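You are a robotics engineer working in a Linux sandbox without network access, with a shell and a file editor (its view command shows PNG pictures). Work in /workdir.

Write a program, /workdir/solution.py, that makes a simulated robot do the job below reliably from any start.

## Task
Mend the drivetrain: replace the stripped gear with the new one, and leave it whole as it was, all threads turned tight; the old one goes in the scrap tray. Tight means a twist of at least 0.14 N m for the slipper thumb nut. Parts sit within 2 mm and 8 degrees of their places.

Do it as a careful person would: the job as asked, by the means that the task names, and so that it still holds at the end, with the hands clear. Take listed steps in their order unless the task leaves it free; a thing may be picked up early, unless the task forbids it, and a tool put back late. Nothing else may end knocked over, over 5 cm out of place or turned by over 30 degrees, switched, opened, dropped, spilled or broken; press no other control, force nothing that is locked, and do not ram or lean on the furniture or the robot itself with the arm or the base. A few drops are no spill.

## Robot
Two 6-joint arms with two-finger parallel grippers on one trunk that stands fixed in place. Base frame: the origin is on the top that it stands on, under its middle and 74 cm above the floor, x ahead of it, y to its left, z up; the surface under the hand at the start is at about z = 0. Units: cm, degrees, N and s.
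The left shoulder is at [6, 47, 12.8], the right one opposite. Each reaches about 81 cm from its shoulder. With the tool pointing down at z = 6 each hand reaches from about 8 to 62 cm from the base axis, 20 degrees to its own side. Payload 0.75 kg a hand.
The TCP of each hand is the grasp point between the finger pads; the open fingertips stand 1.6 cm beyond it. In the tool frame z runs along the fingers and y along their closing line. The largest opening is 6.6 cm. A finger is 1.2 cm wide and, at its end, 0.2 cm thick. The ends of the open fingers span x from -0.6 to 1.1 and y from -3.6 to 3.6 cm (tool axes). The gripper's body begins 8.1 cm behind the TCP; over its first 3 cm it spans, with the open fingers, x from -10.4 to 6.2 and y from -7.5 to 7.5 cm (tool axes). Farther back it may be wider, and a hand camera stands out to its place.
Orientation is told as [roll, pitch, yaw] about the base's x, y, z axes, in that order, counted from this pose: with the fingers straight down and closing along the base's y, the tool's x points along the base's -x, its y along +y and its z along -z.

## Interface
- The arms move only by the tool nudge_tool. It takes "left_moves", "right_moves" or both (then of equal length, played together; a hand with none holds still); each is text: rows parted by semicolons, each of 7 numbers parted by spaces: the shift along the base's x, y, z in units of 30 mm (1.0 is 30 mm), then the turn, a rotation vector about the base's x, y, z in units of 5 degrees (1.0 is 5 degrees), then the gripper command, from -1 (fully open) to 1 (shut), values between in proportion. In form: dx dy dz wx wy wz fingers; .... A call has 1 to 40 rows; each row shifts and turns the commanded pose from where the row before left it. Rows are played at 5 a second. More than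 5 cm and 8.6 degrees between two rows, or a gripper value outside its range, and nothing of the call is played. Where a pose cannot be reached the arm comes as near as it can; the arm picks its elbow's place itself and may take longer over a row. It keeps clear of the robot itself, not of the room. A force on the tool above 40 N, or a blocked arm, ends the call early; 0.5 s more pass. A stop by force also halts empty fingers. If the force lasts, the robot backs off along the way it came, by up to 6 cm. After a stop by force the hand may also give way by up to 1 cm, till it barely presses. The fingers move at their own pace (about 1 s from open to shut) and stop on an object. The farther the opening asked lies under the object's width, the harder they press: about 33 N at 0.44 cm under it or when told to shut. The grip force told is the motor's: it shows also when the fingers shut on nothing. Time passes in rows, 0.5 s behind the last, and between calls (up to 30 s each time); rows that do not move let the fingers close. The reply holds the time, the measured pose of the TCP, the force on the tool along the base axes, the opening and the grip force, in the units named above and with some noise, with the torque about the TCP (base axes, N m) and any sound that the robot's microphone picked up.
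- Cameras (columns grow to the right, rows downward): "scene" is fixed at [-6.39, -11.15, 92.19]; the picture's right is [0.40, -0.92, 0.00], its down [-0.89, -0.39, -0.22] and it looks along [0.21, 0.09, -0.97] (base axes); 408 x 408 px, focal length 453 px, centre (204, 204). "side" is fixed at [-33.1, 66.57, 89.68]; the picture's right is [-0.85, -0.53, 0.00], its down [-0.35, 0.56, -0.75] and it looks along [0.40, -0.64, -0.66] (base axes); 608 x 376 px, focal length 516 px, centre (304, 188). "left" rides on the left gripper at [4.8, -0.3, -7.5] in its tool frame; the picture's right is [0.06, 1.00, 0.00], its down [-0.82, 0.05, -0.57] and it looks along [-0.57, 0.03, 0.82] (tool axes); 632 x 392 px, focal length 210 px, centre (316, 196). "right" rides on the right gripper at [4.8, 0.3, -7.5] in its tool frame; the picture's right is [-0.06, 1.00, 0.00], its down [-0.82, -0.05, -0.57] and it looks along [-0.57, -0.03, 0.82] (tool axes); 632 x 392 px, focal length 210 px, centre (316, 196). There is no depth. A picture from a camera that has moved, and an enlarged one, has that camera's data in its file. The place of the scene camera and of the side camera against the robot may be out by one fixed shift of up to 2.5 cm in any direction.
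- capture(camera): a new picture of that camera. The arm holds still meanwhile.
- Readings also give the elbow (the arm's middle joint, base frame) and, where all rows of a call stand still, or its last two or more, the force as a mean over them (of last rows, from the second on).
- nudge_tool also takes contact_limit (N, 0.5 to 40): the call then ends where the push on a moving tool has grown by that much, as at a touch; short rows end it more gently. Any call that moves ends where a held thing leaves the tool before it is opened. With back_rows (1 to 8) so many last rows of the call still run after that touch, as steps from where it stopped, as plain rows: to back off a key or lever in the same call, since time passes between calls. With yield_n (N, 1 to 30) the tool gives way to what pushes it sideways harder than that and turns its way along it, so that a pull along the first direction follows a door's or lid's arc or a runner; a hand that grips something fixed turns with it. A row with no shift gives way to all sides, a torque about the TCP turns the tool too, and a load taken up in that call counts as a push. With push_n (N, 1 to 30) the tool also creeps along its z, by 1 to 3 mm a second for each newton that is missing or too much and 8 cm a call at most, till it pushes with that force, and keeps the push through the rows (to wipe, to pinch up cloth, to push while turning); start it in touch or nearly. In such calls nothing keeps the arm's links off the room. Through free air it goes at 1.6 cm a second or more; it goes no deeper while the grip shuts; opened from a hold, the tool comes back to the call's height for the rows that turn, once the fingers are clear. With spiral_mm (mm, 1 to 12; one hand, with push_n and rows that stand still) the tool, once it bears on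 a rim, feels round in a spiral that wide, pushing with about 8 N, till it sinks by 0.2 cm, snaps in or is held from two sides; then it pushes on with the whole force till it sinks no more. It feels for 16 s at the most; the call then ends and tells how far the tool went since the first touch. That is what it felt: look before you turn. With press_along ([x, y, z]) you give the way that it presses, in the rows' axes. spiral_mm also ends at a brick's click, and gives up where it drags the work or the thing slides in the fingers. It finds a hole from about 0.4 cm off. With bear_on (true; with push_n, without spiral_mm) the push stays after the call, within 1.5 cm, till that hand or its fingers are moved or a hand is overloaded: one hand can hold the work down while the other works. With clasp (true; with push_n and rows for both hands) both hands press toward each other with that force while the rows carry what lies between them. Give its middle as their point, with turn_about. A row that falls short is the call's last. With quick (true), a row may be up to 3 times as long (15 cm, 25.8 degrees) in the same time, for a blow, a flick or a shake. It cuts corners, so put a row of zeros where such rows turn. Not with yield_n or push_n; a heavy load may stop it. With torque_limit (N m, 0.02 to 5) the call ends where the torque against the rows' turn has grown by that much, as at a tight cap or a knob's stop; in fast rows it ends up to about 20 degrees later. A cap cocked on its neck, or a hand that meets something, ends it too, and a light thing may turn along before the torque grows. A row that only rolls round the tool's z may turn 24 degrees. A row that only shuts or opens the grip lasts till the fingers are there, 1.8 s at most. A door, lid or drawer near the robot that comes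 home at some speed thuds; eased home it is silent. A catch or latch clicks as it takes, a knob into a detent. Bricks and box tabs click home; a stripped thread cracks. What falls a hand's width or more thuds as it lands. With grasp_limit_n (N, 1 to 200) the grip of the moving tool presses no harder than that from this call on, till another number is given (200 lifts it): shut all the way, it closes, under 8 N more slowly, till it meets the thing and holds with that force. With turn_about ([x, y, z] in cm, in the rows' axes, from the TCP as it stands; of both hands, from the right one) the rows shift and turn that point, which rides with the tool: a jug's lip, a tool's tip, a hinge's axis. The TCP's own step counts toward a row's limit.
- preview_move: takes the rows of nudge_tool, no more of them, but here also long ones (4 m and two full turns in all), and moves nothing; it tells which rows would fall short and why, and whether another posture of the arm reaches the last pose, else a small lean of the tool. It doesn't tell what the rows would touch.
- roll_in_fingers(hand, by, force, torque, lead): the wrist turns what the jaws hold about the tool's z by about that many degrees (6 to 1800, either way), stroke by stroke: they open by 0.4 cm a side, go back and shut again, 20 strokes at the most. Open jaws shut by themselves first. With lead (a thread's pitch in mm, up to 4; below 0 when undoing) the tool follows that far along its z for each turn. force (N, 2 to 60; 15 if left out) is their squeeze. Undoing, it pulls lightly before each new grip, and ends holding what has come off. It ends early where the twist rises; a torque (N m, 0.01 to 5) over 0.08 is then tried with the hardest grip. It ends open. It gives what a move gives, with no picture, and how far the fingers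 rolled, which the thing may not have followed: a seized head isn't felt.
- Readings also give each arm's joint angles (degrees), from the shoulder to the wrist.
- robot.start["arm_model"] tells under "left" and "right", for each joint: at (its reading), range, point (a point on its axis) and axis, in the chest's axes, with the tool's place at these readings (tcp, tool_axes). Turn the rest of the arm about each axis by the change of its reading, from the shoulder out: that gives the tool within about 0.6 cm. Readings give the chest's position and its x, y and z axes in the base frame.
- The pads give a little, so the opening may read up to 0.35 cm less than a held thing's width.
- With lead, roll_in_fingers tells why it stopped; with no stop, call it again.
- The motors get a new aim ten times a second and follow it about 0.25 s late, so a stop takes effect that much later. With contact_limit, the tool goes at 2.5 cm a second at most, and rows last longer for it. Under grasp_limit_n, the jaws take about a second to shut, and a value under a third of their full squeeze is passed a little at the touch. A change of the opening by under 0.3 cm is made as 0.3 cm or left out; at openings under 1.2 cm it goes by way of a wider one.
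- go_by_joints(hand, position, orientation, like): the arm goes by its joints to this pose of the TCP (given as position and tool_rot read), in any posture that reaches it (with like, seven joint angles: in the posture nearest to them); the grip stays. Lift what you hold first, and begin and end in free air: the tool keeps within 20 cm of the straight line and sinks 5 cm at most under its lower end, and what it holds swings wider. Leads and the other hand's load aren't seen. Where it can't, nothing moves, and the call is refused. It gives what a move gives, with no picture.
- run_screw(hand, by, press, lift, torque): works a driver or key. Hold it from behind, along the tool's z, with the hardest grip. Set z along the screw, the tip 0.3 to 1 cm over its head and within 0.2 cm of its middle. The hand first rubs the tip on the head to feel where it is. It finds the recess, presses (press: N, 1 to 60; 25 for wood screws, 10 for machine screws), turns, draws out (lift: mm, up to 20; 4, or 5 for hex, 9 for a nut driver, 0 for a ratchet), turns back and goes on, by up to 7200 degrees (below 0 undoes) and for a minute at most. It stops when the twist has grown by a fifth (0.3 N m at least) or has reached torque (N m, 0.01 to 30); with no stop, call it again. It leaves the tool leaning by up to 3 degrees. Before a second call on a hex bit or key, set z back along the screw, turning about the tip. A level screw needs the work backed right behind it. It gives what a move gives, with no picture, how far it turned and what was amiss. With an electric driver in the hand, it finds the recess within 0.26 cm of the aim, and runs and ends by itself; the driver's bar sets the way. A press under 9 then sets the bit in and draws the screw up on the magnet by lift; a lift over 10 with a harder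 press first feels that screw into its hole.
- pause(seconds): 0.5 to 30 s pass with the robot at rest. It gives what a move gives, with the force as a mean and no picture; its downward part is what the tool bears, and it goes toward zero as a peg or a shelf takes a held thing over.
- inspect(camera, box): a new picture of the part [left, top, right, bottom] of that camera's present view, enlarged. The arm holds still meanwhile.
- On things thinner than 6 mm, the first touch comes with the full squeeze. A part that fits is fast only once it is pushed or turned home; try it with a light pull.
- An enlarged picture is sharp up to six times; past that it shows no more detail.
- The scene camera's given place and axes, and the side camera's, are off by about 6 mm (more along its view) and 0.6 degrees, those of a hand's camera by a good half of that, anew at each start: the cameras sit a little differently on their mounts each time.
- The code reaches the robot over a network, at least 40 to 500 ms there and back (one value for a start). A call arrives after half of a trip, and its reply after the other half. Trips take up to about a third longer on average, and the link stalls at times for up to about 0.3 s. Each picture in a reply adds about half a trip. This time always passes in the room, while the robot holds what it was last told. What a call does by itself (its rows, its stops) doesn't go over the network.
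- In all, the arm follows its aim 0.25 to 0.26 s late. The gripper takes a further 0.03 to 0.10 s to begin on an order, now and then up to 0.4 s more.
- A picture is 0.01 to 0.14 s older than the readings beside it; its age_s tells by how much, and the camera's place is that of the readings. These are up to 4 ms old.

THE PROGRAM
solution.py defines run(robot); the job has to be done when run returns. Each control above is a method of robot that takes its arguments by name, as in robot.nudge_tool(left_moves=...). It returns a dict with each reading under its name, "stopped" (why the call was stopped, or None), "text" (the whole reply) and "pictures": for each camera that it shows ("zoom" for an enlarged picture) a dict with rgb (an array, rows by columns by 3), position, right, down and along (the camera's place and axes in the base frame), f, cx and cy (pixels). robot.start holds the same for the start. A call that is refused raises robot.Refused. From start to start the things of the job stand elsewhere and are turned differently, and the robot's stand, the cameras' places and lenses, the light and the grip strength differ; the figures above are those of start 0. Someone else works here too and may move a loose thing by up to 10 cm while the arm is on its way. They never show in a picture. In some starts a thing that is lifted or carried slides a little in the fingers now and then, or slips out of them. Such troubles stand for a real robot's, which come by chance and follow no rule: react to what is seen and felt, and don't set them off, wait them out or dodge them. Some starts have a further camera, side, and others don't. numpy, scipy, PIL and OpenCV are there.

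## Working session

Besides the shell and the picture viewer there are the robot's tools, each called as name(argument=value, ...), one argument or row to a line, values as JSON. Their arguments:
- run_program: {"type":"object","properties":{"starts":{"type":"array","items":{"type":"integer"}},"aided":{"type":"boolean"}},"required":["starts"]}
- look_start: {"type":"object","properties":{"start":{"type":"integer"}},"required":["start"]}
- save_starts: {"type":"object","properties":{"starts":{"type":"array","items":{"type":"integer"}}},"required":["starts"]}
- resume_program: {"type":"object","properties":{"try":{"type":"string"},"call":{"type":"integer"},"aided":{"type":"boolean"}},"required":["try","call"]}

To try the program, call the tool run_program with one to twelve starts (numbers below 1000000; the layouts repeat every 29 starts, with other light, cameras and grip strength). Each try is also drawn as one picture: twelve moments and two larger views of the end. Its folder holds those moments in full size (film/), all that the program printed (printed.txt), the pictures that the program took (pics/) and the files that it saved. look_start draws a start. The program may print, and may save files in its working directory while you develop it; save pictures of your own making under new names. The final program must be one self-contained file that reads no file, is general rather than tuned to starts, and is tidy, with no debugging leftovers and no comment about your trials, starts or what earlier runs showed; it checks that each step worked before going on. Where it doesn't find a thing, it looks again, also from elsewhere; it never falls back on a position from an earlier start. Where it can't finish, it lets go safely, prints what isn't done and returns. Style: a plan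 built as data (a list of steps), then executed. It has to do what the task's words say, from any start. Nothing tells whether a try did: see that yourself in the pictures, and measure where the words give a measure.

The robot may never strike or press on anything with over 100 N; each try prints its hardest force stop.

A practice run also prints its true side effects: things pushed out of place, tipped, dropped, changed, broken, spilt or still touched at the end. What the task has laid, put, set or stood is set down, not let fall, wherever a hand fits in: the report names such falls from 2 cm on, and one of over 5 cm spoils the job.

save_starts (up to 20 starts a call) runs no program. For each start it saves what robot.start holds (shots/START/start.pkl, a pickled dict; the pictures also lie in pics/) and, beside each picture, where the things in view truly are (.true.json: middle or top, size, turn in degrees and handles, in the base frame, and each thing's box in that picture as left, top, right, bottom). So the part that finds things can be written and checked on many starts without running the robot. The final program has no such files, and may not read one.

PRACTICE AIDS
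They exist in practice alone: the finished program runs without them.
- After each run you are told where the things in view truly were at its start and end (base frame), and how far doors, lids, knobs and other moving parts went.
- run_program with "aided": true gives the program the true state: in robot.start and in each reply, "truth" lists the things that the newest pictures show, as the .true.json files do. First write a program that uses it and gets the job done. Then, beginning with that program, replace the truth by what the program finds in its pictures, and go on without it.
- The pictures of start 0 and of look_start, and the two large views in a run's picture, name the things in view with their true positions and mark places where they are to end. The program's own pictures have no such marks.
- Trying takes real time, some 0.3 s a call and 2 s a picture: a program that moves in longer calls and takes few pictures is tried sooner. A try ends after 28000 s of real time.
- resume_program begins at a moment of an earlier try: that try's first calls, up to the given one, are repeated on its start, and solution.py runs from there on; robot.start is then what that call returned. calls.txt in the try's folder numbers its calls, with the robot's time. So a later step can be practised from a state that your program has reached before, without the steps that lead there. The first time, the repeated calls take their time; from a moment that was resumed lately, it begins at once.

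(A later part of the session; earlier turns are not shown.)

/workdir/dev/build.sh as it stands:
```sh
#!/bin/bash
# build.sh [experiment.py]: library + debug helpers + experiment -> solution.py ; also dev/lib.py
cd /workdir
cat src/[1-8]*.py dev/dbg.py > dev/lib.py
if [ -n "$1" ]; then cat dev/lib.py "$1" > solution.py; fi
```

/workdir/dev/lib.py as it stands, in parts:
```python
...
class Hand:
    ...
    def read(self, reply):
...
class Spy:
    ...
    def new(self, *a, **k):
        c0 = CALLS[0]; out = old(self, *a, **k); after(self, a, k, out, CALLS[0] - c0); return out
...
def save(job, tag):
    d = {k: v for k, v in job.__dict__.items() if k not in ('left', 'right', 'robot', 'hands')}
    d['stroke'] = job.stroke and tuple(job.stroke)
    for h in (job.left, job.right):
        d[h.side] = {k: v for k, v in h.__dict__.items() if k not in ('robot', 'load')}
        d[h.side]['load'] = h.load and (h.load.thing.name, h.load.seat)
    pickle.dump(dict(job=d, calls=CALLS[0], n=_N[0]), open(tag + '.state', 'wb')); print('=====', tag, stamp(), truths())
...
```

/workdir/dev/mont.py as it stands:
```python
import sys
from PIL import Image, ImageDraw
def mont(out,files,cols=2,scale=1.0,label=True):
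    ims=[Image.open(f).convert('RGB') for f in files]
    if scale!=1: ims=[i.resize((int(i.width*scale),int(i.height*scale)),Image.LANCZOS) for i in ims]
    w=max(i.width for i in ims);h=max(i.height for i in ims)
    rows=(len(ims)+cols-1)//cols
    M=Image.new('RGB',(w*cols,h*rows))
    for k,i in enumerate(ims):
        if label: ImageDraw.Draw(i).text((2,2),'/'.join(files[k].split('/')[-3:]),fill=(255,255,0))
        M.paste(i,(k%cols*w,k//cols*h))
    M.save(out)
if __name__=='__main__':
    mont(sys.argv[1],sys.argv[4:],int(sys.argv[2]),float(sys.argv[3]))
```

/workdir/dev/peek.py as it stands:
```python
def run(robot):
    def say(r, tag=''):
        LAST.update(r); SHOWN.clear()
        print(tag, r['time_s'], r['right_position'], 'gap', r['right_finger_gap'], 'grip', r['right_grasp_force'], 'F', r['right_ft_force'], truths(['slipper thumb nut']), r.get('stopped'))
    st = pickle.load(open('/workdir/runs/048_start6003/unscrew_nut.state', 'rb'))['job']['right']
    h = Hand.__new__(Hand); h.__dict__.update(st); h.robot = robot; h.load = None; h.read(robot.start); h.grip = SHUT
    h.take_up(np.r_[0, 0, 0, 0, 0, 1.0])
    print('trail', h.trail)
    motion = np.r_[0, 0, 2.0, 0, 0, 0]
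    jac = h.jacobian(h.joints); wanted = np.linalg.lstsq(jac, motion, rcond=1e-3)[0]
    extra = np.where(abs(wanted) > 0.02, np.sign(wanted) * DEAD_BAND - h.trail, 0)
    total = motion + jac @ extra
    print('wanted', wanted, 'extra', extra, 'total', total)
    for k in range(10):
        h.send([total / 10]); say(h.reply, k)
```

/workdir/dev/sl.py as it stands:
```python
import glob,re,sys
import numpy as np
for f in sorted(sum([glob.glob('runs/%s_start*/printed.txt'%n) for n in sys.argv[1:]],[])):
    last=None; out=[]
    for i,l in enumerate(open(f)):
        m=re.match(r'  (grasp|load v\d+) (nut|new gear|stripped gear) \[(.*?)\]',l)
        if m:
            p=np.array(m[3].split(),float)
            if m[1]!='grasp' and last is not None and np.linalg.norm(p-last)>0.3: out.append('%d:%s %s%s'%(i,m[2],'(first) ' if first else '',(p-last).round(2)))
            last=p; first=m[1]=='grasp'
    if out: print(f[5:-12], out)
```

```bash
cd /workdir && for r in 046_start5001 046_start5006 033_start11 033_start7 033_start8 037_start1012; do echo "--- $r"; grep -B5 -A7 "has slipped" runs/$r/printed.txt | cut -c1-170 | head -30; done; python3 dev/sl.py 033 037 046 045 | cut -c1-220; tail -32 runs/038_start1013/solution.py
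```

```text
--- 046_start5001
===== lift_old_gear c193 t326 
c194 t328 rise 3.35 r [20.084 -0.238 13.43 ] yaw -85.1 lean 1.5 J1 72.1 F [ 2.  4. -6.] Mz 0.0 gap 4.86 
   go r [ 17.1 -24.7  14.6] in 1.0 n 2  [ 0.11  0.15 -0.08  0.11 -0.3  -0.42]
  see v033 r scrap tray [ 16.63 -23.84   0.08] lean [ 0. -0.] yaw 85.9 share 1.00 90 tilt [-0.8 -2.8]
  !! c198 stopped in row 9 (right hand): the held thing left the tool; the commanded pose is now the measured one None []
Trying to put the stripped gear in the scrap tray: the stripped gear has slipped from the fingers.
c199 t337 gap r [ 16.511 -23.992   7.71 ] yaw -20.4 lean 1.4 J1 62.1 F [-2. -4. -1.] Mz -0.04 gap 6.56 
c200 t339 rise 5.79 r [ 16.489 -23.975  13.47 ] yaw -20.4 lean 1.4 J1 62.2 F [ 2.  2. -7.] Mz -0.03 gap 6.56 
  see v034 r scrap tray [ 16.63 -23.96   0.1 ] lean [0. 0.] yaw 85.8 share 1.00 124 tilt [-1.  -2.8]
  see v037 r stripped gear WIDE [ 17.33 -22.68   0.34] lean [-0.4 -0.5] yaw 26.5 share 1.00 88 tilt [-1.  -2.8]
  SEEN stripped gear on scrap tray [ 1.329 -0.604  0.245]
  see v038 r scrap tray [ 16.63 -23.96   0.1 ] lean [-0.  0.] yaw 85.8 share 1.00 124 tilt [-1.  -2.8]
  see v039 r stripped gear [ 17.33 -22.68   0.33] lean [-0.7 -0.4] yaw 26.4 share 1.00 87 tilt [-1.  -2.8]
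--- 046_start5006
c240 t466 rise 1.50 l [17.923 22.358  3.767] yaw 36.4 lean 21.1 J1 47.5 F [-0.  0. -9.] Mz 0.15 gap 4.9 
  load v045 new gear [-0.02 -0.01 -0.49] lean [-0.6 -0.8] yaw -57.7 share 0.89 103 gap 4.9 
  grip [18.7 -0.1  8.7] 61 21 ease 0.30
c242 t469 rise 9.70 l [18.179 22.23  13.365] yaw 37.0 lean 20.9 J1 47.5 F [ 1. -0. -6.] Mz 0.08 gap 4.87 
  !! c243 stopped in row 4 (left hand): the held thing left the tool; the commanded pose is now the measured one None []
Trying to fit the new gear: the new gear has slipped from the fingers.
c244 t473 gap l [19.144 14.501 13.275] yaw 46.4 lean 19.7 J1 55.5 F [ 0.  0. -2.] Mz 0.13 gap 6.54 
   go l [21.4  4.  22. ] in 1.0 n 1  [-0.23  0.15  0.6  -0.75 -0.63 -0.41]
  see v046 l motor unit [18.65 -0.08  0.26] lean [-0.  0.] yaw -116.7 share 1.00 242 tilt [ 1.9 -1.3]
  see v047 l motor unit [18.65 -0.09  0.27] lean [0. 0.] yaw -116.7 share 1.00 242 tilt [ 1.9 -1.3]
  see v050 l new gear WIDE [18.27 17.98  0.95] lean [0.1 0.2] yaw -12.0 share 1.00 81 tilt [ 1.9 -1.3]
  SEEN new gear on motor unit [-15.974  -8.452   0.683]
c251 t482 gap l [21.264  3.75  20.51 ] yaw 0.4 lean 20.5 J1 61.7 F [-5. 10. -4.] Mz 0.13 gap 6.54 
--- 033_start11
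c341 t581 gap r [15.634 -2.029  9.723] yaw -70.2 lean 18.5 J1 73.9 F [ 3. 10.  2.] Mz 0.06 gap 2.02 
c342 t584 rise 1.90 r [15.698 -2.248 10.706] yaw -70.1 lean 18.5 J1 73.8 F [  2.   4. -11.] Mz 0.0 gap 2.02 
c343 t585 gap r [15.698 -2.248 10.746] yaw -70.1 lean 18.5 J1 73.8 F [  2.   7. -12.] Mz -0.07 gap 1.95 
c344 t589 twist 100 r [15.95  -2.032 10.974] yaw 29.0 lean 18.5 J1 71.8 F [-3. -8. -4.] Mz -0.08 gap 1.34 sli[15.7, -2.3, 9.7] y-45 t0
  !! c345 stopped in row 1 (right hand): the held thing left the tool; the commanded pose is now the measured one None []
Trying to start the nut on its thread: the nut has slipped from the fingers.
c346 t591 gap r [15.961 -2.    11.134] yaw 29.3 lean 18.0 J1 71.8 F [-3. -7. -2.] Mz -0.04 gap 4.0 
c347 t593 rise 2.37 r [15.958 -2.    13.046] yaw 29.6 lean 18.4 J1 71.8 F [ 0.  1. -7.] Mz -0.02 gap 4.0 
  see v076 r motor unit [15.66 -2.12 -0.18] lean [-0. -0.] yaw -101.2 share 0.96 180 tilt [-2.2  0.5]
  see v078 r nut WIDE [15.7  -2.11  8.28] lean [0. 0.] yaw 0.1 share 1.00 63 tilt [-2.2  0.5]
  SEEN nut on motor unit [-0.017  0.034  8.457]
c351 t596 gap r [15.959 -1.943 13.275] yaw 29.3 lean 18.1 J1 71.8 F [ 3.  9. -3.] Mz 0.07 gap 4.0 
  stroke (20, -80, 30)
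--- 033_start7
c303 t480 gap r [16.877 -5.759  9.538] yaw -89.9 lean 19.5 J1 75.0 F [ 3. 12. -4.] Mz -0.02 gap 2.02 sli[16.7, -6.0, 9.7] y156 t0
c304 t482 rise 1.90 r [16.945 -6.032 10.538] yaw -89.9 lean 19.5 J1 74.8 F [ -0.   2. -13.] Mz -0.08 gap 2.03 
c305 t484 gap r [16.94  -6.024 10.578] yaw -89.8 lean 19.5 J1 74.9 F [ 2.  9. -9.] Mz 0.04 gap 1.94 
  !! c306 stopped in row 9 (right hand): the held thing left the tool; the commanded pose is now the measured one None []
c306 t487 twist 120 r [17.096 -5.904 11.218] yaw -30.4 lean 19.5 J1 68.3 F [0. 0. 1.] Mz -0.07 gap 0.0 sli[16.7, -6.0, 9.7] y-161 t0
Trying to start the nut on its thread: the nut has slipped from the fingers.
c308 t490 gap r [16.938 -6.074 10.383] yaw -30.7 lean 19.6 J1 67.1 F [2. 0. 4.] Mz -0.03 gap 4.0 sli[16.7, -6.0, 9.7] y-162 t0
c309 t491 rise 3.12 r [16.992 -6.032 13.493] yaw -30.8 lean 19.5 J1 67.1 F [ 0.  2. -6.] Mz -0.11 gap 4.0 
  see v069 r motor unit [16.97 -6.05 -0.52] lean [-0. -0.] yaw -89.8 share 0.98 151 tilt [1.8 2.4]
  see v071 r nut WIDE [16.98 -6.11  8.04] lean [-0.1  0. ] yaw -0.0 share 1.00 64 tilt [1.8 2.4]
  SEEN nut on motor unit [0.058 0.007 8.554]
c313 t494 gap r [16.99  -6.033 13.63 ] yaw -30.7 lean 19.0 J1 67.1 F [ 1.  3. -5.] Mz -0.04 gap 4.0 
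  stroke (20, -90, 30)
--
c326 t513 gap r [16.872 -5.877  9.202] yaw -90.3 lean 20.3 J1 74.8 F [ 4. 16. -3.] Mz -0.06 gap 2.02 sli[16.7, -6.0, 9.6] y66 t0
c327 t516 rise 1.90 r [16.912 -6.297 10.322] yaw -90.1 lean 20.3 J1 74.5 F [  2.   2. -13.] Mz -0.05 gap 2.03 new[16.7, -5.9, 8.0] y-91 t0
c328 t517 gap r [16.912 -6.287 10.352] yaw -90.1 lean 20.3 J1 74.5 F [  1.   5. -13.] Mz 0.06 gap 1.96 
  !! c329 stopped in row 15 (right hand): the held thing left the tool; the commanded pose is now the measured one None []
c329 t521 twist 120 r [16.988 -5.914 11.137] yaw 12.5 lean 20.3 J1 69.0 F [-1. -2. -0.] Mz -0.01 gap 0.07 sli[16.7, -6.0, 9.6] y147 t0 new[16.7, -5.9, 8.0] y-90 t0
Trying to start the nut on its thread: the nut has slipped from the fingers.
c331 t524 gap r [16.964 -6.222 10.299] yaw 12.1 lean 20.3 J1 68.1 F [ 0. -0.  2.] Mz -0.13 gap 3.98 
c332 t526 rise 3.20 r [17.014 -6.234 13.559] yaw 11.7 lean 20.4 J1 68.0 F [ 0.  2. -5.] Mz -0.06 gap 3.98 
  see v074 r motor unit [17.04 -6.09 -0.45] lean [0. 0.] yaw -90.0 share 0.99 165 tilt [1.9 2.8]
  see v076 r nut WIDE [17.06 -6.09  8.1 ] lean [ 0. -0.] yaw 0.1 share 1.00 66 tilt [1.9 2.8]
  SEEN nut on motor unit [0.004 0.015 8.551]
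c336 t529 gap r [17.026 -6.191 13.678] yaw 11.7 lean 20.3 J1 68.0 F [ 2.  2. -5.] Mz -0.05 gap 3.98 
  stroke (20, -90, 30)
--
c345 t542 gap r [16.904 -5.844  9.33 ] yaw -90.1 lean 19.9 J1 74.8 F [ 4. 15. -4.] Mz 0.03 gap 2.02 sli[16.8, -6.0, 9.6] y22 t0 new[16.8, -6.0, 8.0] y-91 t0
c346 t544 rise 1.90 r [16.973 -6.253 10.281] yaw -90.1 lean 19.9 J1 74.4 F [  0.   2. -14.] Mz -0.04 gap 2.03 sli[16.8, -6.0, 9.6] y21 t0
--- 033_start8
c372 t491 twist 70 r [15.238  2.14   9.757] yaw 4.0 lean 29.0 J1 70.4 F [ -8. -22. -10.] Mz -0.12 gap 1.96 sli[15.3, 1.7, 9.7] y-64 t0
   go r [15.6  2.2 10.6] in 0.12 n 6 FAILED [-0.17  0.04 -0.11 -0.31  0.18  0.07]
  load v089 nut [-0.01  0.01 -1.44] lean [ 0.2 -0.2] yaw 19.2 share 0.80 64 gap 1.94 mot[16.2, 0.4, 4.5] y-59 t0
  see v090 r motor unit [15.23  2.12 -0.99] lean [ 0. -0.] yaw -57.8 share 1.00 110 tilt [0.9 4.2]
  !! c382 stopped in row 3 (right hand): the held thing left the tool; the commanded pose is now the measured one None []
Trying to start the nut on its thread: the nut has slipped from the fingers.
c383 t501 gap r [14.616  2.59  11.074] yaw 4.3 lean 29.4 J1 70.3 F [0. 0. 0.] Mz -0.03 gap 4.0 sli[15.3, 1.7, 9.7] y-65 t0 new[15.3, 1.7, 8.0] y-57 t0
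c384 t503 rise 2.43 r [14.697  2.634 13.404] yaw 4.3 lean 29.5 J1 70.3 F [-2. -5. -7.] Mz -0.1 gap 4.0 
  see v091 r motor unit [15.19  2.21 -1.03] lean [-0. -0.] yaw -58.4 share 1.00 126 tilt [0.8 4.1]
  see v093 r nut WIDE [15.21  2.18  7.54] lean [-0.1  0. ] yaw -4.4 share 1.00 80 tilt [0.8 4.1]
  SEEN nut on motor unit [ 0.035 -0.003  8.564]
c388 t505 gap r [14.709  2.655 13.502] yaw 4.3 lean 29.3 J1 70.3 F [ 4. 11.  0.] Mz 0.12 gap 4.0 
  stroke (28, -65, 10)
--
c403 t523 twist 75 r [15.549  2.243  9.52 ] yaw 8.9 lean 27.9 J1 71.0 F [ -6. -19. -13.] Mz -0.19 gap 1.97 mot[16.2, 0.3, 4.5] y-59 t0 sli[15.3, 1.7, 9.7] y-60 t0
   go r [15.9  2.3 10.7] in 0.12 n 4  [ 0.    0.05  0.12  0.12 -0.5  -0.14]
  load v096 nut [-0.32 -0.01 -1.51] lean [-0.   0.5] yaw -75.8 share 0.86 69 gap 1.97 mot[16.0, 0.3, 4.5] y-58 t0 sli[15.2, 1.6, 9.7] y-59 t0 new[15.2, 1.7, 8.0] y-56 t0
  see v097 r motor unit [15.03  2.08 -0.97] lean [-0.  0.] yaw -56.8 share 1.00 119 tilt [0.7 4.2]
  !! c410 stopped in row 3 (right hand): the held thing left the tool; the commanded pose is now the measured one None []
Trying to start the nut on its thread: the nut has slipped from the fingers.
c411 t531 gap r [15.235  2.426 12.459] yaw 8.9 lean 28.0 J1 70.6 F [-3. -9. -2.] Mz -0.11 gap 4.0 sli[15.2, 1.6, 9.7] y-58 t0
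c412 t532 rise 1.04 r [15.233  2.412 13.33 ] yaw 8.9 lean 28.1 J1 70.6 F [-1. -3. -6.] Mz -0.09 gap 4.0 
  see v098 r motor unit [15.02  2.2  -0.97] lean [ 0. -0.] yaw -57.2 share 0.99 139 tilt [0.8 4.1]
  see v100 r nut WIDE [15.02  2.15  7.57] lean [-0. -0.] yaw -0.6 share 1.00 80 tilt [0.8 4.1]
  SEEN nut on motor unit [ 0.043 -0.019  8.541]
c416 t534 gap r [15.257  2.427 13.478] yaw 8.8 lean 27.8 J1 70.6 F [-1. -2. -6.] Mz -0.11 gap 4.0 
  stroke (28, -65, 10)
--
  !! c431 stopped in row 2 (right hand): the force on the tool passed its limit at 40 N (the readings are from after the stop); the commanded pose is now the measured one
   go r [15.5  2.1 10.7] in 0.12 n 6 FAILED [ 0.17  0.1  -0.02  0.42 -0.47 -0.23]
--- 037_start1012
  see v053 l motor unit [19.54 -6.24  0.39] lean [-0.  0.] yaw -63.2 share 0.93 137 tilt [1.8 1.5]
   go l [19.6 -5.9 11.5] in 0.048 n 6 FAILED [-0.01  0.07 -0.18  0.23  0.01 -0.09]
  load v054 new gear [ 0.03  0.01 -1.26] lean [-0.1  0.3] yaw -23.1 share 0.72 84 gap 4.88 
  see v055 l motor unit [19.52 -6.21  0.39] lean [0. 0.] yaw -63.2 share 0.94 134 tilt [1.8 1.5]
  !! c245 stopped in row 1 (left hand): the held thing left the tool; the commanded pose is now the measured one None []
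Trying to fit the new gear: the new gear has slipped from the fingers.
c246 t430 gap l [19.663 -6.521 10.76 ] yaw 79.7 lean 20.5 J1 72.6 F [ 3. -8.  2.] Mz -0.04 gap 6.59 
c247 t431 rise 2.74 l [19.816 -6.566 13.108] yaw 80.0 lean 20.2 J1 72.6 F [ 1. -4. -5.] Mz 0.02 gap 6.59 
   go l [21.4  4.  22. ] in 1.0 n 1  [ 0.06  0.37 -0.64 -0.7  -2.97  0.13]
  see v056 l motor unit [19.37 -5.87 -0.19] lean [-0.  0.] yaw -62.4 share 0.84 144 tilt [2.5 1.9]
  see v057 l motor unit [19.36 -5.85 -0.19] lean [0. 0.] yaw -62.3 share 0.83 143 tilt [2.6 1.9]
  see v058 l new gear [19.53 -6.05  8.35] lean [-3.6 -0.8] yaw 56.5 share 0.77 55 tilt [2.6 1.9]
  SEEN new gear on motor unit [0.252 0.056 8.547]
033_start12 ['203:stripped gear [-0.05  0.02 -0.93]']
033_start6 ['203:stripped gear [-0.03  0.   -0.49]']
033_start7 ['156:nut (first) [-0.48 -0.09 -0.41]']
033_start8 ['231:nut (first) [ 0.01 -0.07 -0.41]', '317:new gear [ 0.03  0.04 -0.54]', '396:nut [-0.11  0.05 -0.83]', '420:nut (first) [-0.2  -0.04 -0.83]', '444:nut (first) [-0.22 -0.05 -0.82]', '468:nut (first) [-0.21 
037_start1002 ['211:nut [-0.05 -0.02 -0.5 ]', '245:stripped gear [ 0.04 -0.02 -0.44]']
037_start1009 ['189:nut [-0.04  0.01 -0.62]']
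037_start1012 ['238:new gear [-0.05 -0.02 -0.66]', '329:nut [ 0.33 -0.02 -0.42]']
045_start3003 ['211:nut [-0.07 -0.01 -0.79]']
045_start4008 ['248:new gear [ 0.05 -0.04 -0.66]']
046_start5001 ['294:nut [ 0.39  0.02 -0.3 ]']
046_start5002 ['170:nut (first) [-0.51  0.02  0.02]']
046_start5006 ['211:stripped gear [-0.12  0.   -0.64]']
046_start5009 ['216:nut [-0.09  0.   -0.35]']
046_start5010 ['219:stripped gear [-0.18 -0.01 -0.57]']
    return job
def held(h): return show(pose(turn([0, 0, -h.yaw])) @ shifted(h.pose @ h.load.seat, -h.place))

def steps(job, first=0, last=99):
    try:
        for step in PLAN[first:last]:
            if not carry_out(job, step):
                print('GAVE UP', step.aim); save(job, 'trouble'); attempt(job, Repair.empty_hands); attempt(job, Repair.clear_hands); break
            save(job, step.action.__name__)
            if step.action.__name__ == 'survey': print('LEAFLET', show(job.at['leaflet']) if 'leaflet' in job.at else None)
    except Exception: traceback.print_exc(file=sys.stdout)
    print('.' * 2600)
def cut(s): return s
def resume(robot, path, call):
    job = load(robot, path); CALLS[0] = call; LAST.update(robot.start)
    for h in (job.left, job.right): h.read(robot.start)
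    return job
def run(robot):
    instrument(); VERBOSE[0] = 2
    rng = np.random.default_rng(int(np.asarray(robot.start['pictures']['scene']['rgb'], float).sum()))
    todo = {'stripped gear': 1, 'new gear': 1, 'nut': 1}
    job = Repair(Spy(robot)); old_go = Hand.go
    def go(h, goal, *a, **k):
        e = h.error_to(goal)
        if h.load and norm(e[:2]) > 8 and todo[h.load.thing.name] and (h.load.thing is not NUT or job.gear_moved):
            todo[h.load.thing.name] -= 1
            h.advance(e * rng.uniform(0.0, 0.9), 2.5)
            print('DROP', h.load.thing.name, h.place)
            h.set_gap(h.gap + 1.0); h.set_gap(0); h.robot.capture(camera='scene'); print('DROPPED', truths())
        return old_go(h, goal, *a, **k)
    Hand.go = go
    steps(job)
```

```bash
cd /workdir && python3 - <<'EOF'
from PIL import Image
import glob
ims=[Image.open(sorted(glob.glob(d+'/film/*.png'))[-1]).convert('RGB') for d in sorted(glob.glob('runs/038*'))]
print(ims[0].size)
M=Image.new('RGB',(408*4,408*2))
for k,i in enumerate(ims): M.paste(i.resize((408,408)),(k%4*408,k//4*408))
M.save('dev/m.png')
EOF
```

```text
(640, 400)
```

View /workdir/dev/m.png

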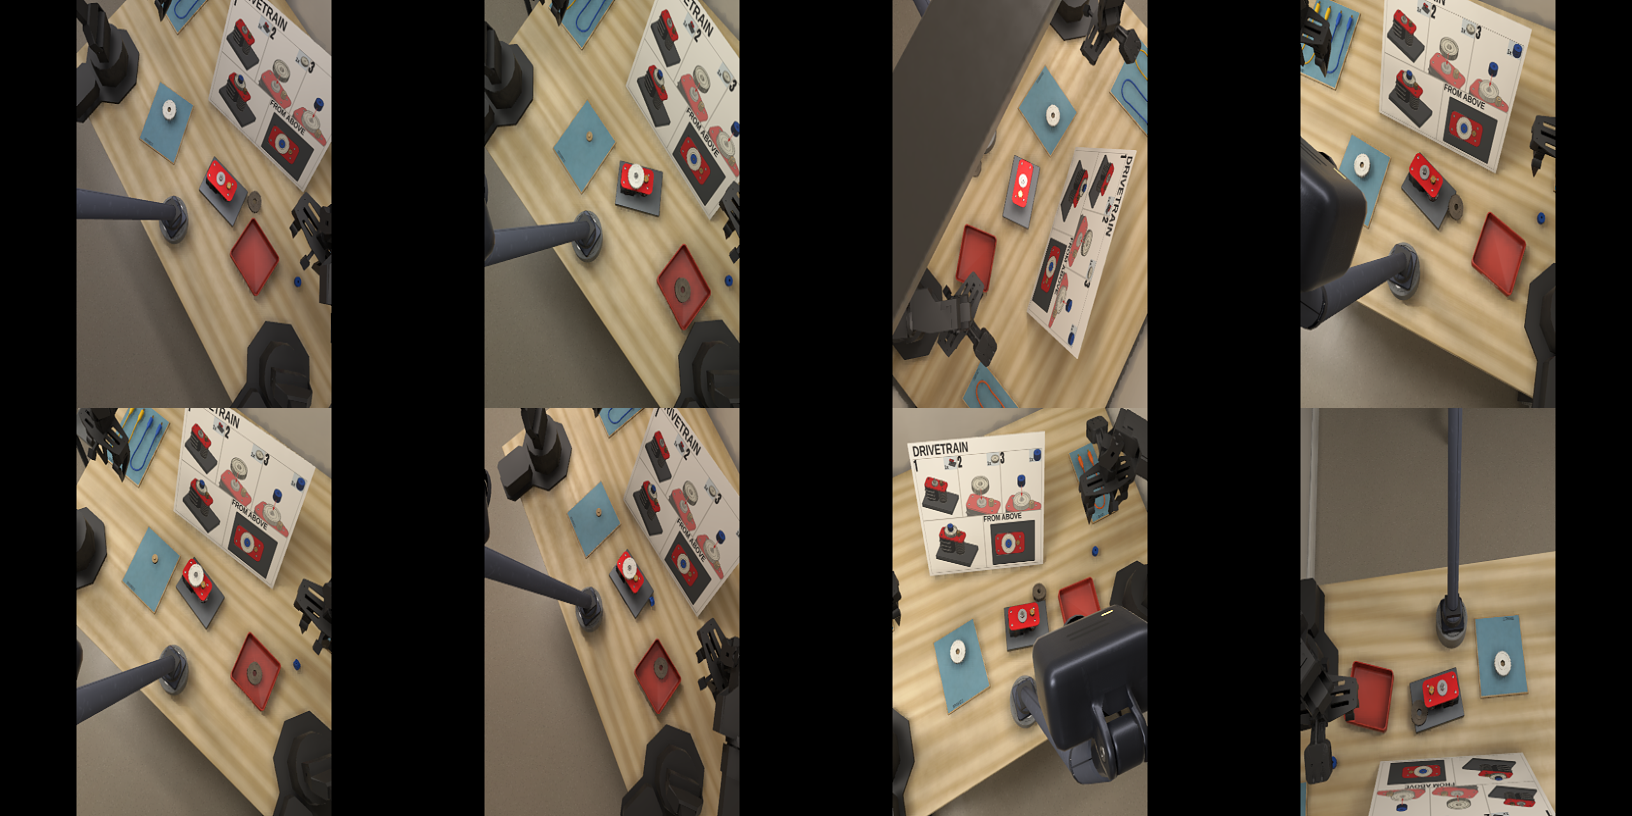

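```bash
cd /workdir && sed -i 's/^    for k in range(10):/    h.set_gap(0, grasp_limit_n=20)\n    for k in range(12):/' dev/peek.py && dev/build.sh dev/peek.py
```

```text
(no output)
```

resume_program(
  try="047_start6003",
  call=143,
  aided=true,
)

```text
start 6003: the program ran to its end; ended at 329 s after 13 calls; force stops 0; side effects: sp nut is still touched; picture: runs/055_start6003/film.png
truly, at the start (base frame, cm): motor unit middle [19.8, -2.2, 4.5], turned -69.0 degrees; new gear middle [18.2, 19.0, 1.9], turned -96.0 degrees; slipper thumb nut middle [19.3, -0.7, 9.2], turned -69.0 degrees; stripped gear middle [19.3, -0.7, 8.0], turned -69.0 degrees; scrap top [16.3, -24.1, 0.4], turned -67.0 degrees; leaflet middle [43.0, 0.1, 13.3], turned -78.0 degrees; spares board middle [15.7, 19.2, 1.0], turned -96.0 degrees; scrap tray middle [16.3, -24.1, 1.4], turned -67.0 degrees; blue phase lead middle [40.4, 41.7, 1.0]; first lead board middle [42.8, 46.2, 0.4], turned -90.0 degrees; orange phase lead middle [40.4, -45.9, 1.0]; orange bullet plug middle [49.6, -43.7, 1.3], turned -90.0 degrees; second lead board middle [42.8, -45.9, 0.4], turned -90.0 degrees; yellow phase lead middle [40.3, 50.7, 1.0]
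truly, at the end (base frame, cm): motor unit middle [19.8, -2.2, 4.5], turned -69.0 degrees; new gear middle [18.2, 19.0, 1.9], turned -96.0 degrees; slipper thumb nut middle [19.4, -0.2, 12.6], turned 24.0 degrees; stripped gear middle [19.3, -0.7, 8.0], turned -77.0 degrees; scrap top [16.3, -24.1, 0.4], turned -67.0 degrees; leaflet middle [43.0, 0.1, 13.3], turned -78.0 degrees; spares board middle [15.7, 19.2, 1.0], turned -96.0 degrees; scrap tray middle [16.3, -24.1, 1.4], turned -67.0 degrees; blue phase lead middle [40.4, 41.7, 1.0]; first lead board middle [42.8, 46.2, 0.4], turned -90.0 degrees; yellow phase lead middle [40.3, 50.7, 1.0]; blue bullet plug middle [49.5, 39.5, 1.3], turned -90.0 degrees; blue bullet plug middle [49.5, 43.9, 1.3], turned -90.0 degrees; yellow bullet plug middle [49.5, 48.5, 1.3], turned -90.0 degrees; yellow bullet plug middle [49.5, 52.9, 1.3], turned -90.0 degrees
trail [ 0.15  0.7  -0.4  -0.12  0.08 -0.1 ]
wanted [-0.    -0.419 -3.073  0.19   3.376  0.912] extra [ 0.   -1.4   0.    0.24  0.    0.2 ] total [-0.055  0.076  3.206  1.325 -0.319 -0.203]
0 317.0 [18.99, -0.0, 10.8] gap 2.1 grip 17.9 F [-9.1, -26.1, -3.2] sli[19.3, -0.7, 9.7] y24 t2 None
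1 318.1 [19.06, 0.18, 11.2] gap 2.1 grip 18.0 F [-6.2, -17.3, -2.3] sli[19.3, -0.5, 10.1] y24 t2 None
2 319.2 [19.1, 0.24, 11.36] gap 2.1 grip 17.9 F [-1.9, -5.7, -0.7] sli[19.4, -0.4, 10.3] y24 t2 None
3 320.4 [19.07, 0.27, 11.57] gap 2.1 grip 17.6 F [-0.1, 1.1, -0.4] sli[19.4, -0.4, 10.5] y24 t2 None
4 321.5 [19.09, 0.3, 11.78] gap 2.1 grip 18.0 F [-4.7, -12.5, -4.5] sli[19.4, -0.4, 10.7] y24 t2 None
5 322.6 [19.1, 0.32, 11.97] gap 2.1 grip 17.7 F [0.0, -0.6, -1.6] sli[19.4, -0.4, 10.9] y24 t2 None
6 323.7 [19.13, 0.34, 12.31] gap 2.1 grip 17.6 F [-5.2, -10.8, -5.2] sli[19.4, -0.3, 11.2] y24 t1 None
7 324.8 [19.13, 0.36, 12.53] gap 2.17 grip 0.5 F [-3.5, -9.7, -6.3] sli[19.4, -0.3, 11.4] y24 t2 None
8 325.9 [19.11, 0.34, 12.89] gap 2.1 grip 17.8 F [-3.2, -9.6, -5.6] sli[19.4, -0.3, 11.8] y24 t2 None
9 327.0 [19.14, 0.42, 13.22] gap 2.1 grip 18.0 F [4.2, 9.0, -0.5] sli[19.4, -0.2, 12.1] y24 t2 None
10 328.1 [19.13, 0.4, 13.37] gap 2.1 grip 17.6 F [-3.2, -6.5, -5.2] sli[19.4, -0.2, 12.2] y24 t2 None
11 329.2 [19.13, 0.41, 13.74] gap 2.1 grip 17.9 F [-3.6, -8.1, -5.2] sli[19.4, -0.2, 12.6] y24 t2 None
```

```bash
cd /workdir && python3 - <<'EOF'
import glob,re
import numpy as np
D={}
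for f in sorted(glob.glob('runs/04[568]_start*/printed.txt')+glob.glob('runs/037_start*/printed.txt')):
    prev=None
    for l in open(f):
        m=re.match(r'  (grasp|load v\d+) (nut|new gear|stripped gear) \[(.*?)\]',l)
        if m:
            p=np.array(m[3].split(),float)
            if m[1]!='grasp' and prev is not None and prev[0]=='grasp': D.setdefault(m[2],[]).append(np.r_[prev[1][2],p])
            prev=(m[1],p)
for k,v in D.items():
    v=np.array(v); print(k,len(v)); print(' grasp z',np.sort(v[:,0]).round(2)); print(' load z',np.sort(v[:,3]).round(2)); print(' load x',np.sort(v[:,1]).round(2))
EOF
grep -h -A12 "Trying to fit" runs/047_start6001/printed.txt | head -3; ls runs/047_start6001/pics | grep png | sed -n 50,110p | tr '\n' ' '
```

```text
nut 62
 grasp z [-1.07 -1.05 -1.03 -0.98 -0.95 -0.92 -0.87 -0.84 -0.82 -0.8  -0.79 -0.79
 -0.78 -0.78 -0.76 -0.76 -0.76 -0.76 -0.76 -0.76 -0.75 -0.74 -0.74 -0.73
 -0.73 -0.73 -0.72 -0.72 -0.71 -0.71 -0.71 -0.69 -0.67 -0.67 -0.66 -0.66
 -0.66 -0.65 -0.64 -0.64 -0.64 -0.63 -0.62 -0.61 -0.6  -0.6  -0.6  -0.59
 -0.56 -0.54 -0.54 -0.51 -0.51 -0.5  -0.5  -0.49 -0.48 -0.48 -0.47 -0.44
 -0.43 -0.43]
 load z [-1.1  -1.03 -1.03 -0.99 -0.96 -0.88 -0.88 -0.84 -0.84 -0.8  -0.79 -0.78
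 -0.78 -0.77 -0.77 -0.77 -0.76 -0.76 -0.75 -0.75 -0.74 -0.73 -0.72 -0.71
 -0.71 -0.69 -0.69 -0.68 -0.68 -0.67 -0.67 -0.65 -0.64 -0.64 -0.63 -0.63
 -0.62 -0.61 -0.61 -0.6  -0.57 -0.56 -0.54 -0.54 -0.53 -0.52 -0.51 -0.51
 -0.49 -0.48 -0.48 -0.47 -0.45 -0.44 -0.44 -0.44 -0.43 -0.42 -0.41 -0.41
 -0.36 -0.35]
 load x [-0.41 -0.28 -0.19 -0.19 -0.17 -0.17 -0.16 -0.16 -0.16 -0.16 -0.15 -0.15
 -0.13 -0.11 -0.1  -0.07 -0.07 -0.06 -0.06 -0.05 -0.05 -0.03 -0.03 -0.03
 -0.03 -0.02 -0.01  0.    0.    0.01  0.01  0.02  0.02  0.03  0.03  0.04
  0.05  0.05  0.05  0.06  0.07  0.07  0.08  0.09  0.09  0.1   0.1   0.11
  0.11  0.11  0.12  0.13  0.14  0.14  0.14  0.14  0.15  0.15  0.15  0.2
  0.24  0.28]
stripped gear 30
 grasp z [-0.89 -0.69 -0.66 -0.6  -0.6  -0.59 -0.56 -0.53 -0.51 -0.51 -0.5  -0.48
 -0.46 -0.45 -0.44 -0.43 -0.42 -0.4  -0.37 -0.37 -0.37 -0.33 -0.32 -0.3
 -0.29 -0.28 -0.28 -0.26 -0.25 -0.05]
 load z [-0.89 -0.7  -0.68 -0.65 -0.61 -0.59 -0.58 -0.58 -0.57 -0.57 -0.55 -0.53
 -0.49 -0.49 -0.49 -0.47 -0.47 -0.46 -0.46 -0.42 -0.39 -0.38 -0.36 -0.36
 -0.34 -0.33 -0.32 -0.31 -0.27 -0.1 ]
 load x [-0.28 -0.18 -0.14 -0.1  -0.1  -0.09 -0.08 -0.05 -0.05 -0.04 -0.    0.01
  0.02  0.04  0.04  0.05  0.08  0.1   0.1   0.11  0.11  0.12  0.12  0.12
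  0.12  0.15  0.16  0.22  0.28  0.32]
new gear 33
 grasp z [-0.8  -0.72 -0.68 -0.63 -0.63 -0.6  -0.59 -0.57 -0.54 -0.54 -0.53 -0.5
 -0.49 -0.49 -0.48 -0.48 -0.48 -0.47 -0.46 -0.44 -0.44 -0.44 -0.43 -0.42
 -0.41 -0.41 -0.41 -0.4  -0.4  -0.39 -0.36 -0.32 -0.13]
 load z [-0.8  -0.66 -0.65 -0.61 -0.61 -0.6  -0.6  -0.59 -0.56 -0.55 -0.53 -0.52
 -0.5  -0.5  -0.49 -0.49 -0.48 -0.48 -0.46 -0.46 -0.45 -0.44 -0.44 -0.42
 -0.42 -0.4  -0.39 -0.39 -0.38 -0.35 -0.34 -0.33 -0.18]
 load x [-0.29 -0.19 -0.16 -0.12 -0.08 -0.08 -0.06 -0.04 -0.03 -0.03 -0.03 -0.03
 -0.02 -0.02 -0.02 -0.01  0.    0.01  0.01  0.02  0.02  0.02  0.04  0.04
  0.05  0.06  0.06  0.07  0.07  0.07  0.08  0.09  0.13]
Trying to fit the new gear: the new gear is not found in the same place from close by.
Done: fit the new gear.
Done: start the nut on its thread.
236_zoom.png 238_zoom.png 240_zoom.png 242_zoom.png 245_zoom.png 247_zoom.png 250_zoom.png 252_zoom.png 255_zoom.png 259_zoom.png 260_zoom.png 261_zoom.png 264_zoom.png 266_zoom.png 268_zoom.png 270_zoom.png 273_zoom.png 278_zoom.png 279_zoom.png 283_zoom.png 284_zoom.png 291_zoom.png 292_zoom.png 296_zoom.png 297_zoom.png 305_zoom.png 306_zoom.png 313_zoom.png 314_zoom.png 323_zoom.png 330_zoom.png 331_zoom.png 339_zoom.png 340_zoom.png 347_zoom.png 348_zoom.png 355_zoom.png 356_zoom.png 367_zoom.png 370_zoom.png 371_zoom.png 377_zoom.png 379_zoom.png 385_zoom.png 389_zoom.png 392_zoom.png 395_zoom.png 396_zoom.png 400_zoom.png 401_zoom.png 408_zoom.png 409_zoom.png 422_zoom.png 423_zoom.png 425_zoom.png 435_zoom.png 444_zoom.png 454_zoom.png 463_zoom.png 473_zoom.png 482_zoom.png 
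```

```bash
cd /workdir && python3 - <<'EOF'
import glob,re
import numpy as np
for part in ('stripped gear','new gear'):
  print(part)
  for f in sorted(glob.glob('runs/04[568]_start*/printed.txt')):
    L=open(f).read().split('\n')
    for i,l in enumerate(L):
        if l.startswith('  grasp '+part):
            go=[x for x in L[max(0,i-6):i] if x.startswith('   go')][-1]
            sees=[x for x in L[max(0,i-8):i] if x.startswith('  see')][-2:]
            z=[float(re.search(r'\[(.*?)\]',s)[1].split()[2]) for s in sees]
            gz=float(re.search(r'\[(.*?)\]',l)[1].split()[2])
            lean=re.search(r'lean (\S+)',L[i-1])[1]
            print(f[5:18], 'gz %.2f'%gz,'lean',lean,'see dz %.2f'%(z[1]-z[0]), go[go.index(' in '):])
EOF
```

```text
stripped gear
045_start3003 gz -0.30 lean -0.2 see dz 0.00  in 0.15 n 1  [-0.08 -0.12  0.08 -0.04  0.24 -0.19]
045_start3010 gz -0.05 lean 0.7 see dz 0.03  in 0.15 n 2  [0.01 0.03 0.03 0.05 0.1  0.01]
045_start4008 gz -0.33 lean 3.7 see dz 0.03  in 0.15 n 1  [ 0.07  0.12 -0.06 -0.02  0.22 -0.34]
045_start4009 gz -0.47 lean 36.1 see dz 0.04  in 0.15 n 2  [ 0.07 -0.02  0.02 -0.24 -0.03 -0.12]
045_start4009 gz -0.44 lean 36.3 see dz 0.04  in 0.15 n 2  [ 0.07  0.04  0.06 -0.44 -0.04 -0.4 ]
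045_start4009 gz -0.66 lean 28.2 see dz -0.01  in 0.08 n 6 FAILED [-0.07 -0.   -0.18 -0.5  -0.56 -0.73]
046_start5000 gz -0.29 lean 0.1 see dz -0.03  in 0.15 n 2  [ 0.03  0.09  0.14  0.28 -0.3   0.26]
046_start5001 gz -0.51 lean 0.5 see dz 0.02  in 0.15 n 3  [ 0.04 -0.04  0.08 -0.37 -0.37  0.13]
046_start5002 gz -0.37 lean 3.8 see dz 0.00  in 0.15 n 1  [-0.06  0.12  0.02  0.45  0.02 -0.27]
046_start5003 gz -0.37 lean 36.2 see dz 0.05  in 0.15 n 2  [ 0.06 -0.08 -0.01 -0.31 -0.03  0.27]
046_start5004 gz -0.50 lean 0.3 see dz -0.03  in 0.15 n 2  [-0.02  0.09  0.04 -0.21  0.07  0.33]
046_start5005 gz -0.37 lean 20.1 see dz -0.05  in 0.15 n 1  [-0.04  0.02  0.07 -0.08 -0.04 -0.09]
046_start5006 gz -0.51 lean -0.2 see dz -0.02  in 0.15 n 1  [-0.08 -0.01 -0.03 -0.06  0.04  0.03]
046_start5007 gz -0.66 lean 8.5 see dz 0.01  in 0.15 n 6  [-0.04 -0.03 -0.06 -0.46  0.05 -0.06]
046_start5008 gz -0.26 lean 8.4 see dz 0.01  in 0.15 n 1  [ 0.12 -0.08 -0.04  0.1   0.06 -0.22]
046_start5009 gz -0.59 lean 20.2 see dz -0.01  in 0.15 n 1  [-0.01 -0.01 -0.06 -0.12  0.16 -0.14]
046_start5010 gz -0.53 lean 8.6 see dz 0.00  in 0.15 n 2  [ 0.06  0.05 -0.06 -0.01 -0.55  0.29]
046_start5011 gz -0.45 lean -0.0 see dz 0.00  in 0.15 n 2  [-0.11  0.06  0.01 -0.16 -0.15 -0.05]
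048_start6001 gz -0.28 lean -0.3 see dz 0.03  in 0.15 n 1  [ 0.02  0.01 -0.03  0.37 -0.13  0.1 ]
048_start6002 gz -0.48 lean 4.1 see dz 0.00  in 0.15 n 3  [-0.1   0.01  0.09  0.14 -0.22 -0.22]
048_start6003 gz -0.25 lean 4.2 see dz 0.00  in 0.15 n 2  [ 0.01 -0.02  0.03 -0.05  0.1  -0.17]
new gear
045_start3003 gz -0.48 lean 19.9 see dz 0.03  in 0.08 n 4  [ 0.02  0.05 -0.03 -0.27 -0.16  0.21]
045_start3010 gz -0.40 lean 20.4 see dz -0.02  in 0.08 n 2  [-0.   -0.01  0.08  0.07 -0.33  0.15]
045_start4008 gz -0.44 lean 20.2 see dz -0.04  in 0.08 n 1  [-0.01 -0.06 -0.04  0.41 -0.2   0.47]
045_start4009 gz -0.63 lean 28.3 see dz 0.03  in 0.08 n 5  [ 0.02 -0.05 -0.05  0.1  -0.3  -0.49]
046_start5000 gz -0.41 lean 20.0 see dz 0.02  in 0.08 n 2  [-0.04  0.03  0.07  0.15 -0.06  0.26]
046_start5001 gz -0.42 lean 20.1 see dz 0.01  in 0.08 n 2  [-0.05 -0.05  0.06 -0.15 -0.16 -0.41]
046_start5002 gz -0.53 lean 20.0 see dz -0.01  in 0.08 n 1  [ 0.08  0.   -0.09  0.05  0.05 -0.22]
046_start5003 gz -0.44 lean 36.1 see dz 0.03  in 0.08 n 2  [-0.01 -0.    0.07  0.25  0.04 -0.16]
046_start5004 gz -0.80 lean 20.4 see dz -0.01  in 0.08 n 6 FAILED [ 0.04  0.04 -0.19  0.53  0.01 -0.23]
046_start5005 gz -0.43 lean 19.8 see dz 0.04  in 0.08 n 1  [-0.04  0.02  0.   -0.    0.14 -0.26]
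046_start5006 gz -0.48 lean 20.1 see dz -0.04  in 0.08 n 1  [-0.02  0.05  0.06 -0.03 -0.16  0.24]
046_start5006 gz -0.60 lean 20.2 see dz -0.01  in 0.08 n 1  [ 0.01  0.03 -0.1   0.09  0.15  0.29]
046_start5007 gz -0.54 lean 19.7 see dz 0.03  in 0.08 n 4  [-0.04  0.06 -0.01 -0.22  0.12  0.36]
046_start5008 gz -0.49 lean 20.0 see dz 0.00  in 0.08 n 1  [ 0.07 -0.01 -0.08  0.03  0.12  0.17]
046_start5009 gz -0.41 lean 32.1 see dz -0.01  in 0.08 n 2  [ 0.03 -0.04  0.08 -0.34 -0.39  0.14]
046_start5010 gz -0.72 lean 20.1 see dz -0.02  in 0.08 n 4  [-0.04 -0.01 -0.13  0.05  0.1   0.27]
046_start5011 gz -0.39 lean 20.2 see dz 0.03  in 0.08 n 1  [ 0.06 -0.04 -0.01  0.03 -0.14 -0.14]
048_start6001 gz -0.41 lean 27.9 see dz 0.02  in 0.08 n 1  [ 0.01  0.08 -0.03 -0.2   0.02 -0.14]
048_start6002 gz -0.54 lean 20.0 see dz -0.01  in 0.08 n 1  [-0.03 -0.03 -0.08  0.07 -0.11 -0.02]
048_start6003 gz -0.49 lean 20.2 see dz -0.01  in 0.08 n 1  [-0.01  0.04  0.01  0.02 -0.04  0.01]
```

```bash
cd /workdir && cp keep/final_d.py solution.py && cat src/*.py | diff - solution.py && echo same; grep -n -B7 -A3 "grasp stripped" runs/045_start3010/printed.txt runs/046_start5008/printed.txt | cut -c30-220; P=runs/047_start6001/pics; python3 dev/mont.py dev/m.png 4 0.5 $P/236_zoom.png $P/238_zoom.png $P/240_zoom.png $P/242_zoom.png $P/245_zoom.png $P/247_zoom.png $P/250_zoom.png $P/252_zoom.png $P/255_zoom.png $P/259_zoom.png $P/261_zoom.png $P/264_zoom.png
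```

```text
same
t-211-   go r [20.5  0.2 14.6] in 1.0 n 2  [-0.24 -0.05  0.16  0.33  0.05  0.01]
t-212-  see v031 r motor unit [20.58  0.27 -0.3 ] lean [-0. -0.] yaw -128.7 share 0.99 197 tilt [0.  0.9]
t-213-   go r [20.6  0.3 11.4] in 0.2 n 1  [ 0.06  0.09 -0.17 -0.29 -0.17  0.01]
t-214-  see v032 r motor unit [20.58  0.26 -0.29] lean [-0. -0.] yaw -128.6 share 1.00 184 tilt [-0.   0.9]
t-215-   go r [20.6  0.3  8.9] in 0.15 n 2  [0.01 0.03 0.03 0.05 0.1  0.01]
t-216-  see v033 r motor unit [20.6   0.27 -0.26] lean [-0.  0.] yaw -128.6 share 1.00 163 tilt [0.  0.9]
t-217-c201 t422 gap r [20.438  0.074  7.29 ] yaw 52.0 lean 0.7 J1 73.3 F [-2. -8.  2.] Mz 0.05 gap 4.86 
t:218:  grasp stripped gear [ 0.25 -0.01 -0.05] lean [ 0. -0.] yaw 179.4 gap 4.86
t-219-c202 t426 rise 2.40 r [20.549  0.338  9.82 ] yaw 51.9 lean 0.7 J1 73.3 F [ 1.  4. -7.] Mz -0.01 gap 4.86 
t-220-  load v034 stripped gear [ 0.32 -0.01 -0.1 ] lean [ 0.3 -0.8] yaw 179.7 share 0.94 83 gap 4.86 
t-221-===== lift_old_gear c203 t426 

t-189-   go r [17.7 -0.7 14.6] in 1.0 n 2  [-0.14 -0.05  0.15 -0.06  0.18  0.27]
t-190-  see v028 r motor unit [17.51 -1.04  0.5 ] lean [-0.  0.] yaw -102.3 share 1.00 211 tilt [ 0.6 -2.3]
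t-191-   go r [17.6 -0.9 12.1] in 0.2 n 1  [ 0.1  -0.05 -0.    0.03  0.17 -0.12]
t-192-  see v029 r motor unit [17.49 -1.01  0.49] lean [ 0. -0.] yaw -102.4 share 1.00 183 tilt [ 0.6 -2.2]
t-193-   go r [17.6 -0.9  9.6] in 0.15 n 1  [ 0.12 -0.08 -0.04  0.1   0.06 -0.22]
t-194-  see v030 r motor unit [17.49 -0.96  0.5 ] lean [-0. -0.] yaw -102.5 share 0.99 150 tilt [ 0.7 -2.2]
t-195-c177 t376 gap r [17.288 -1.035  8.262] yaw 41.3 lean 8.4 J1 73.4 F [2. 8. 6.] Mz 0.03 gap 4.87 
t:196:  grasp stripped gear [ 0.2  -0.08 -0.26] lean [0. 0.] yaw -143.8 gap 4.87
t-197-c178 t380 rise 2.40 r [17.519 -0.853 10.742] yaw 41.0 lean 8.4 J1 73.2 F [ 1.  0. -7.] Mz -0.02 gap 4.87 
t-198-  load v031 stripped gear [ 0.28 -0.01 -0.36] lean [-0.   0.1] yaw -150.7 share 0.89 84 gap 4.87 
t-199-===== lift_old_gear c179 t380 
```

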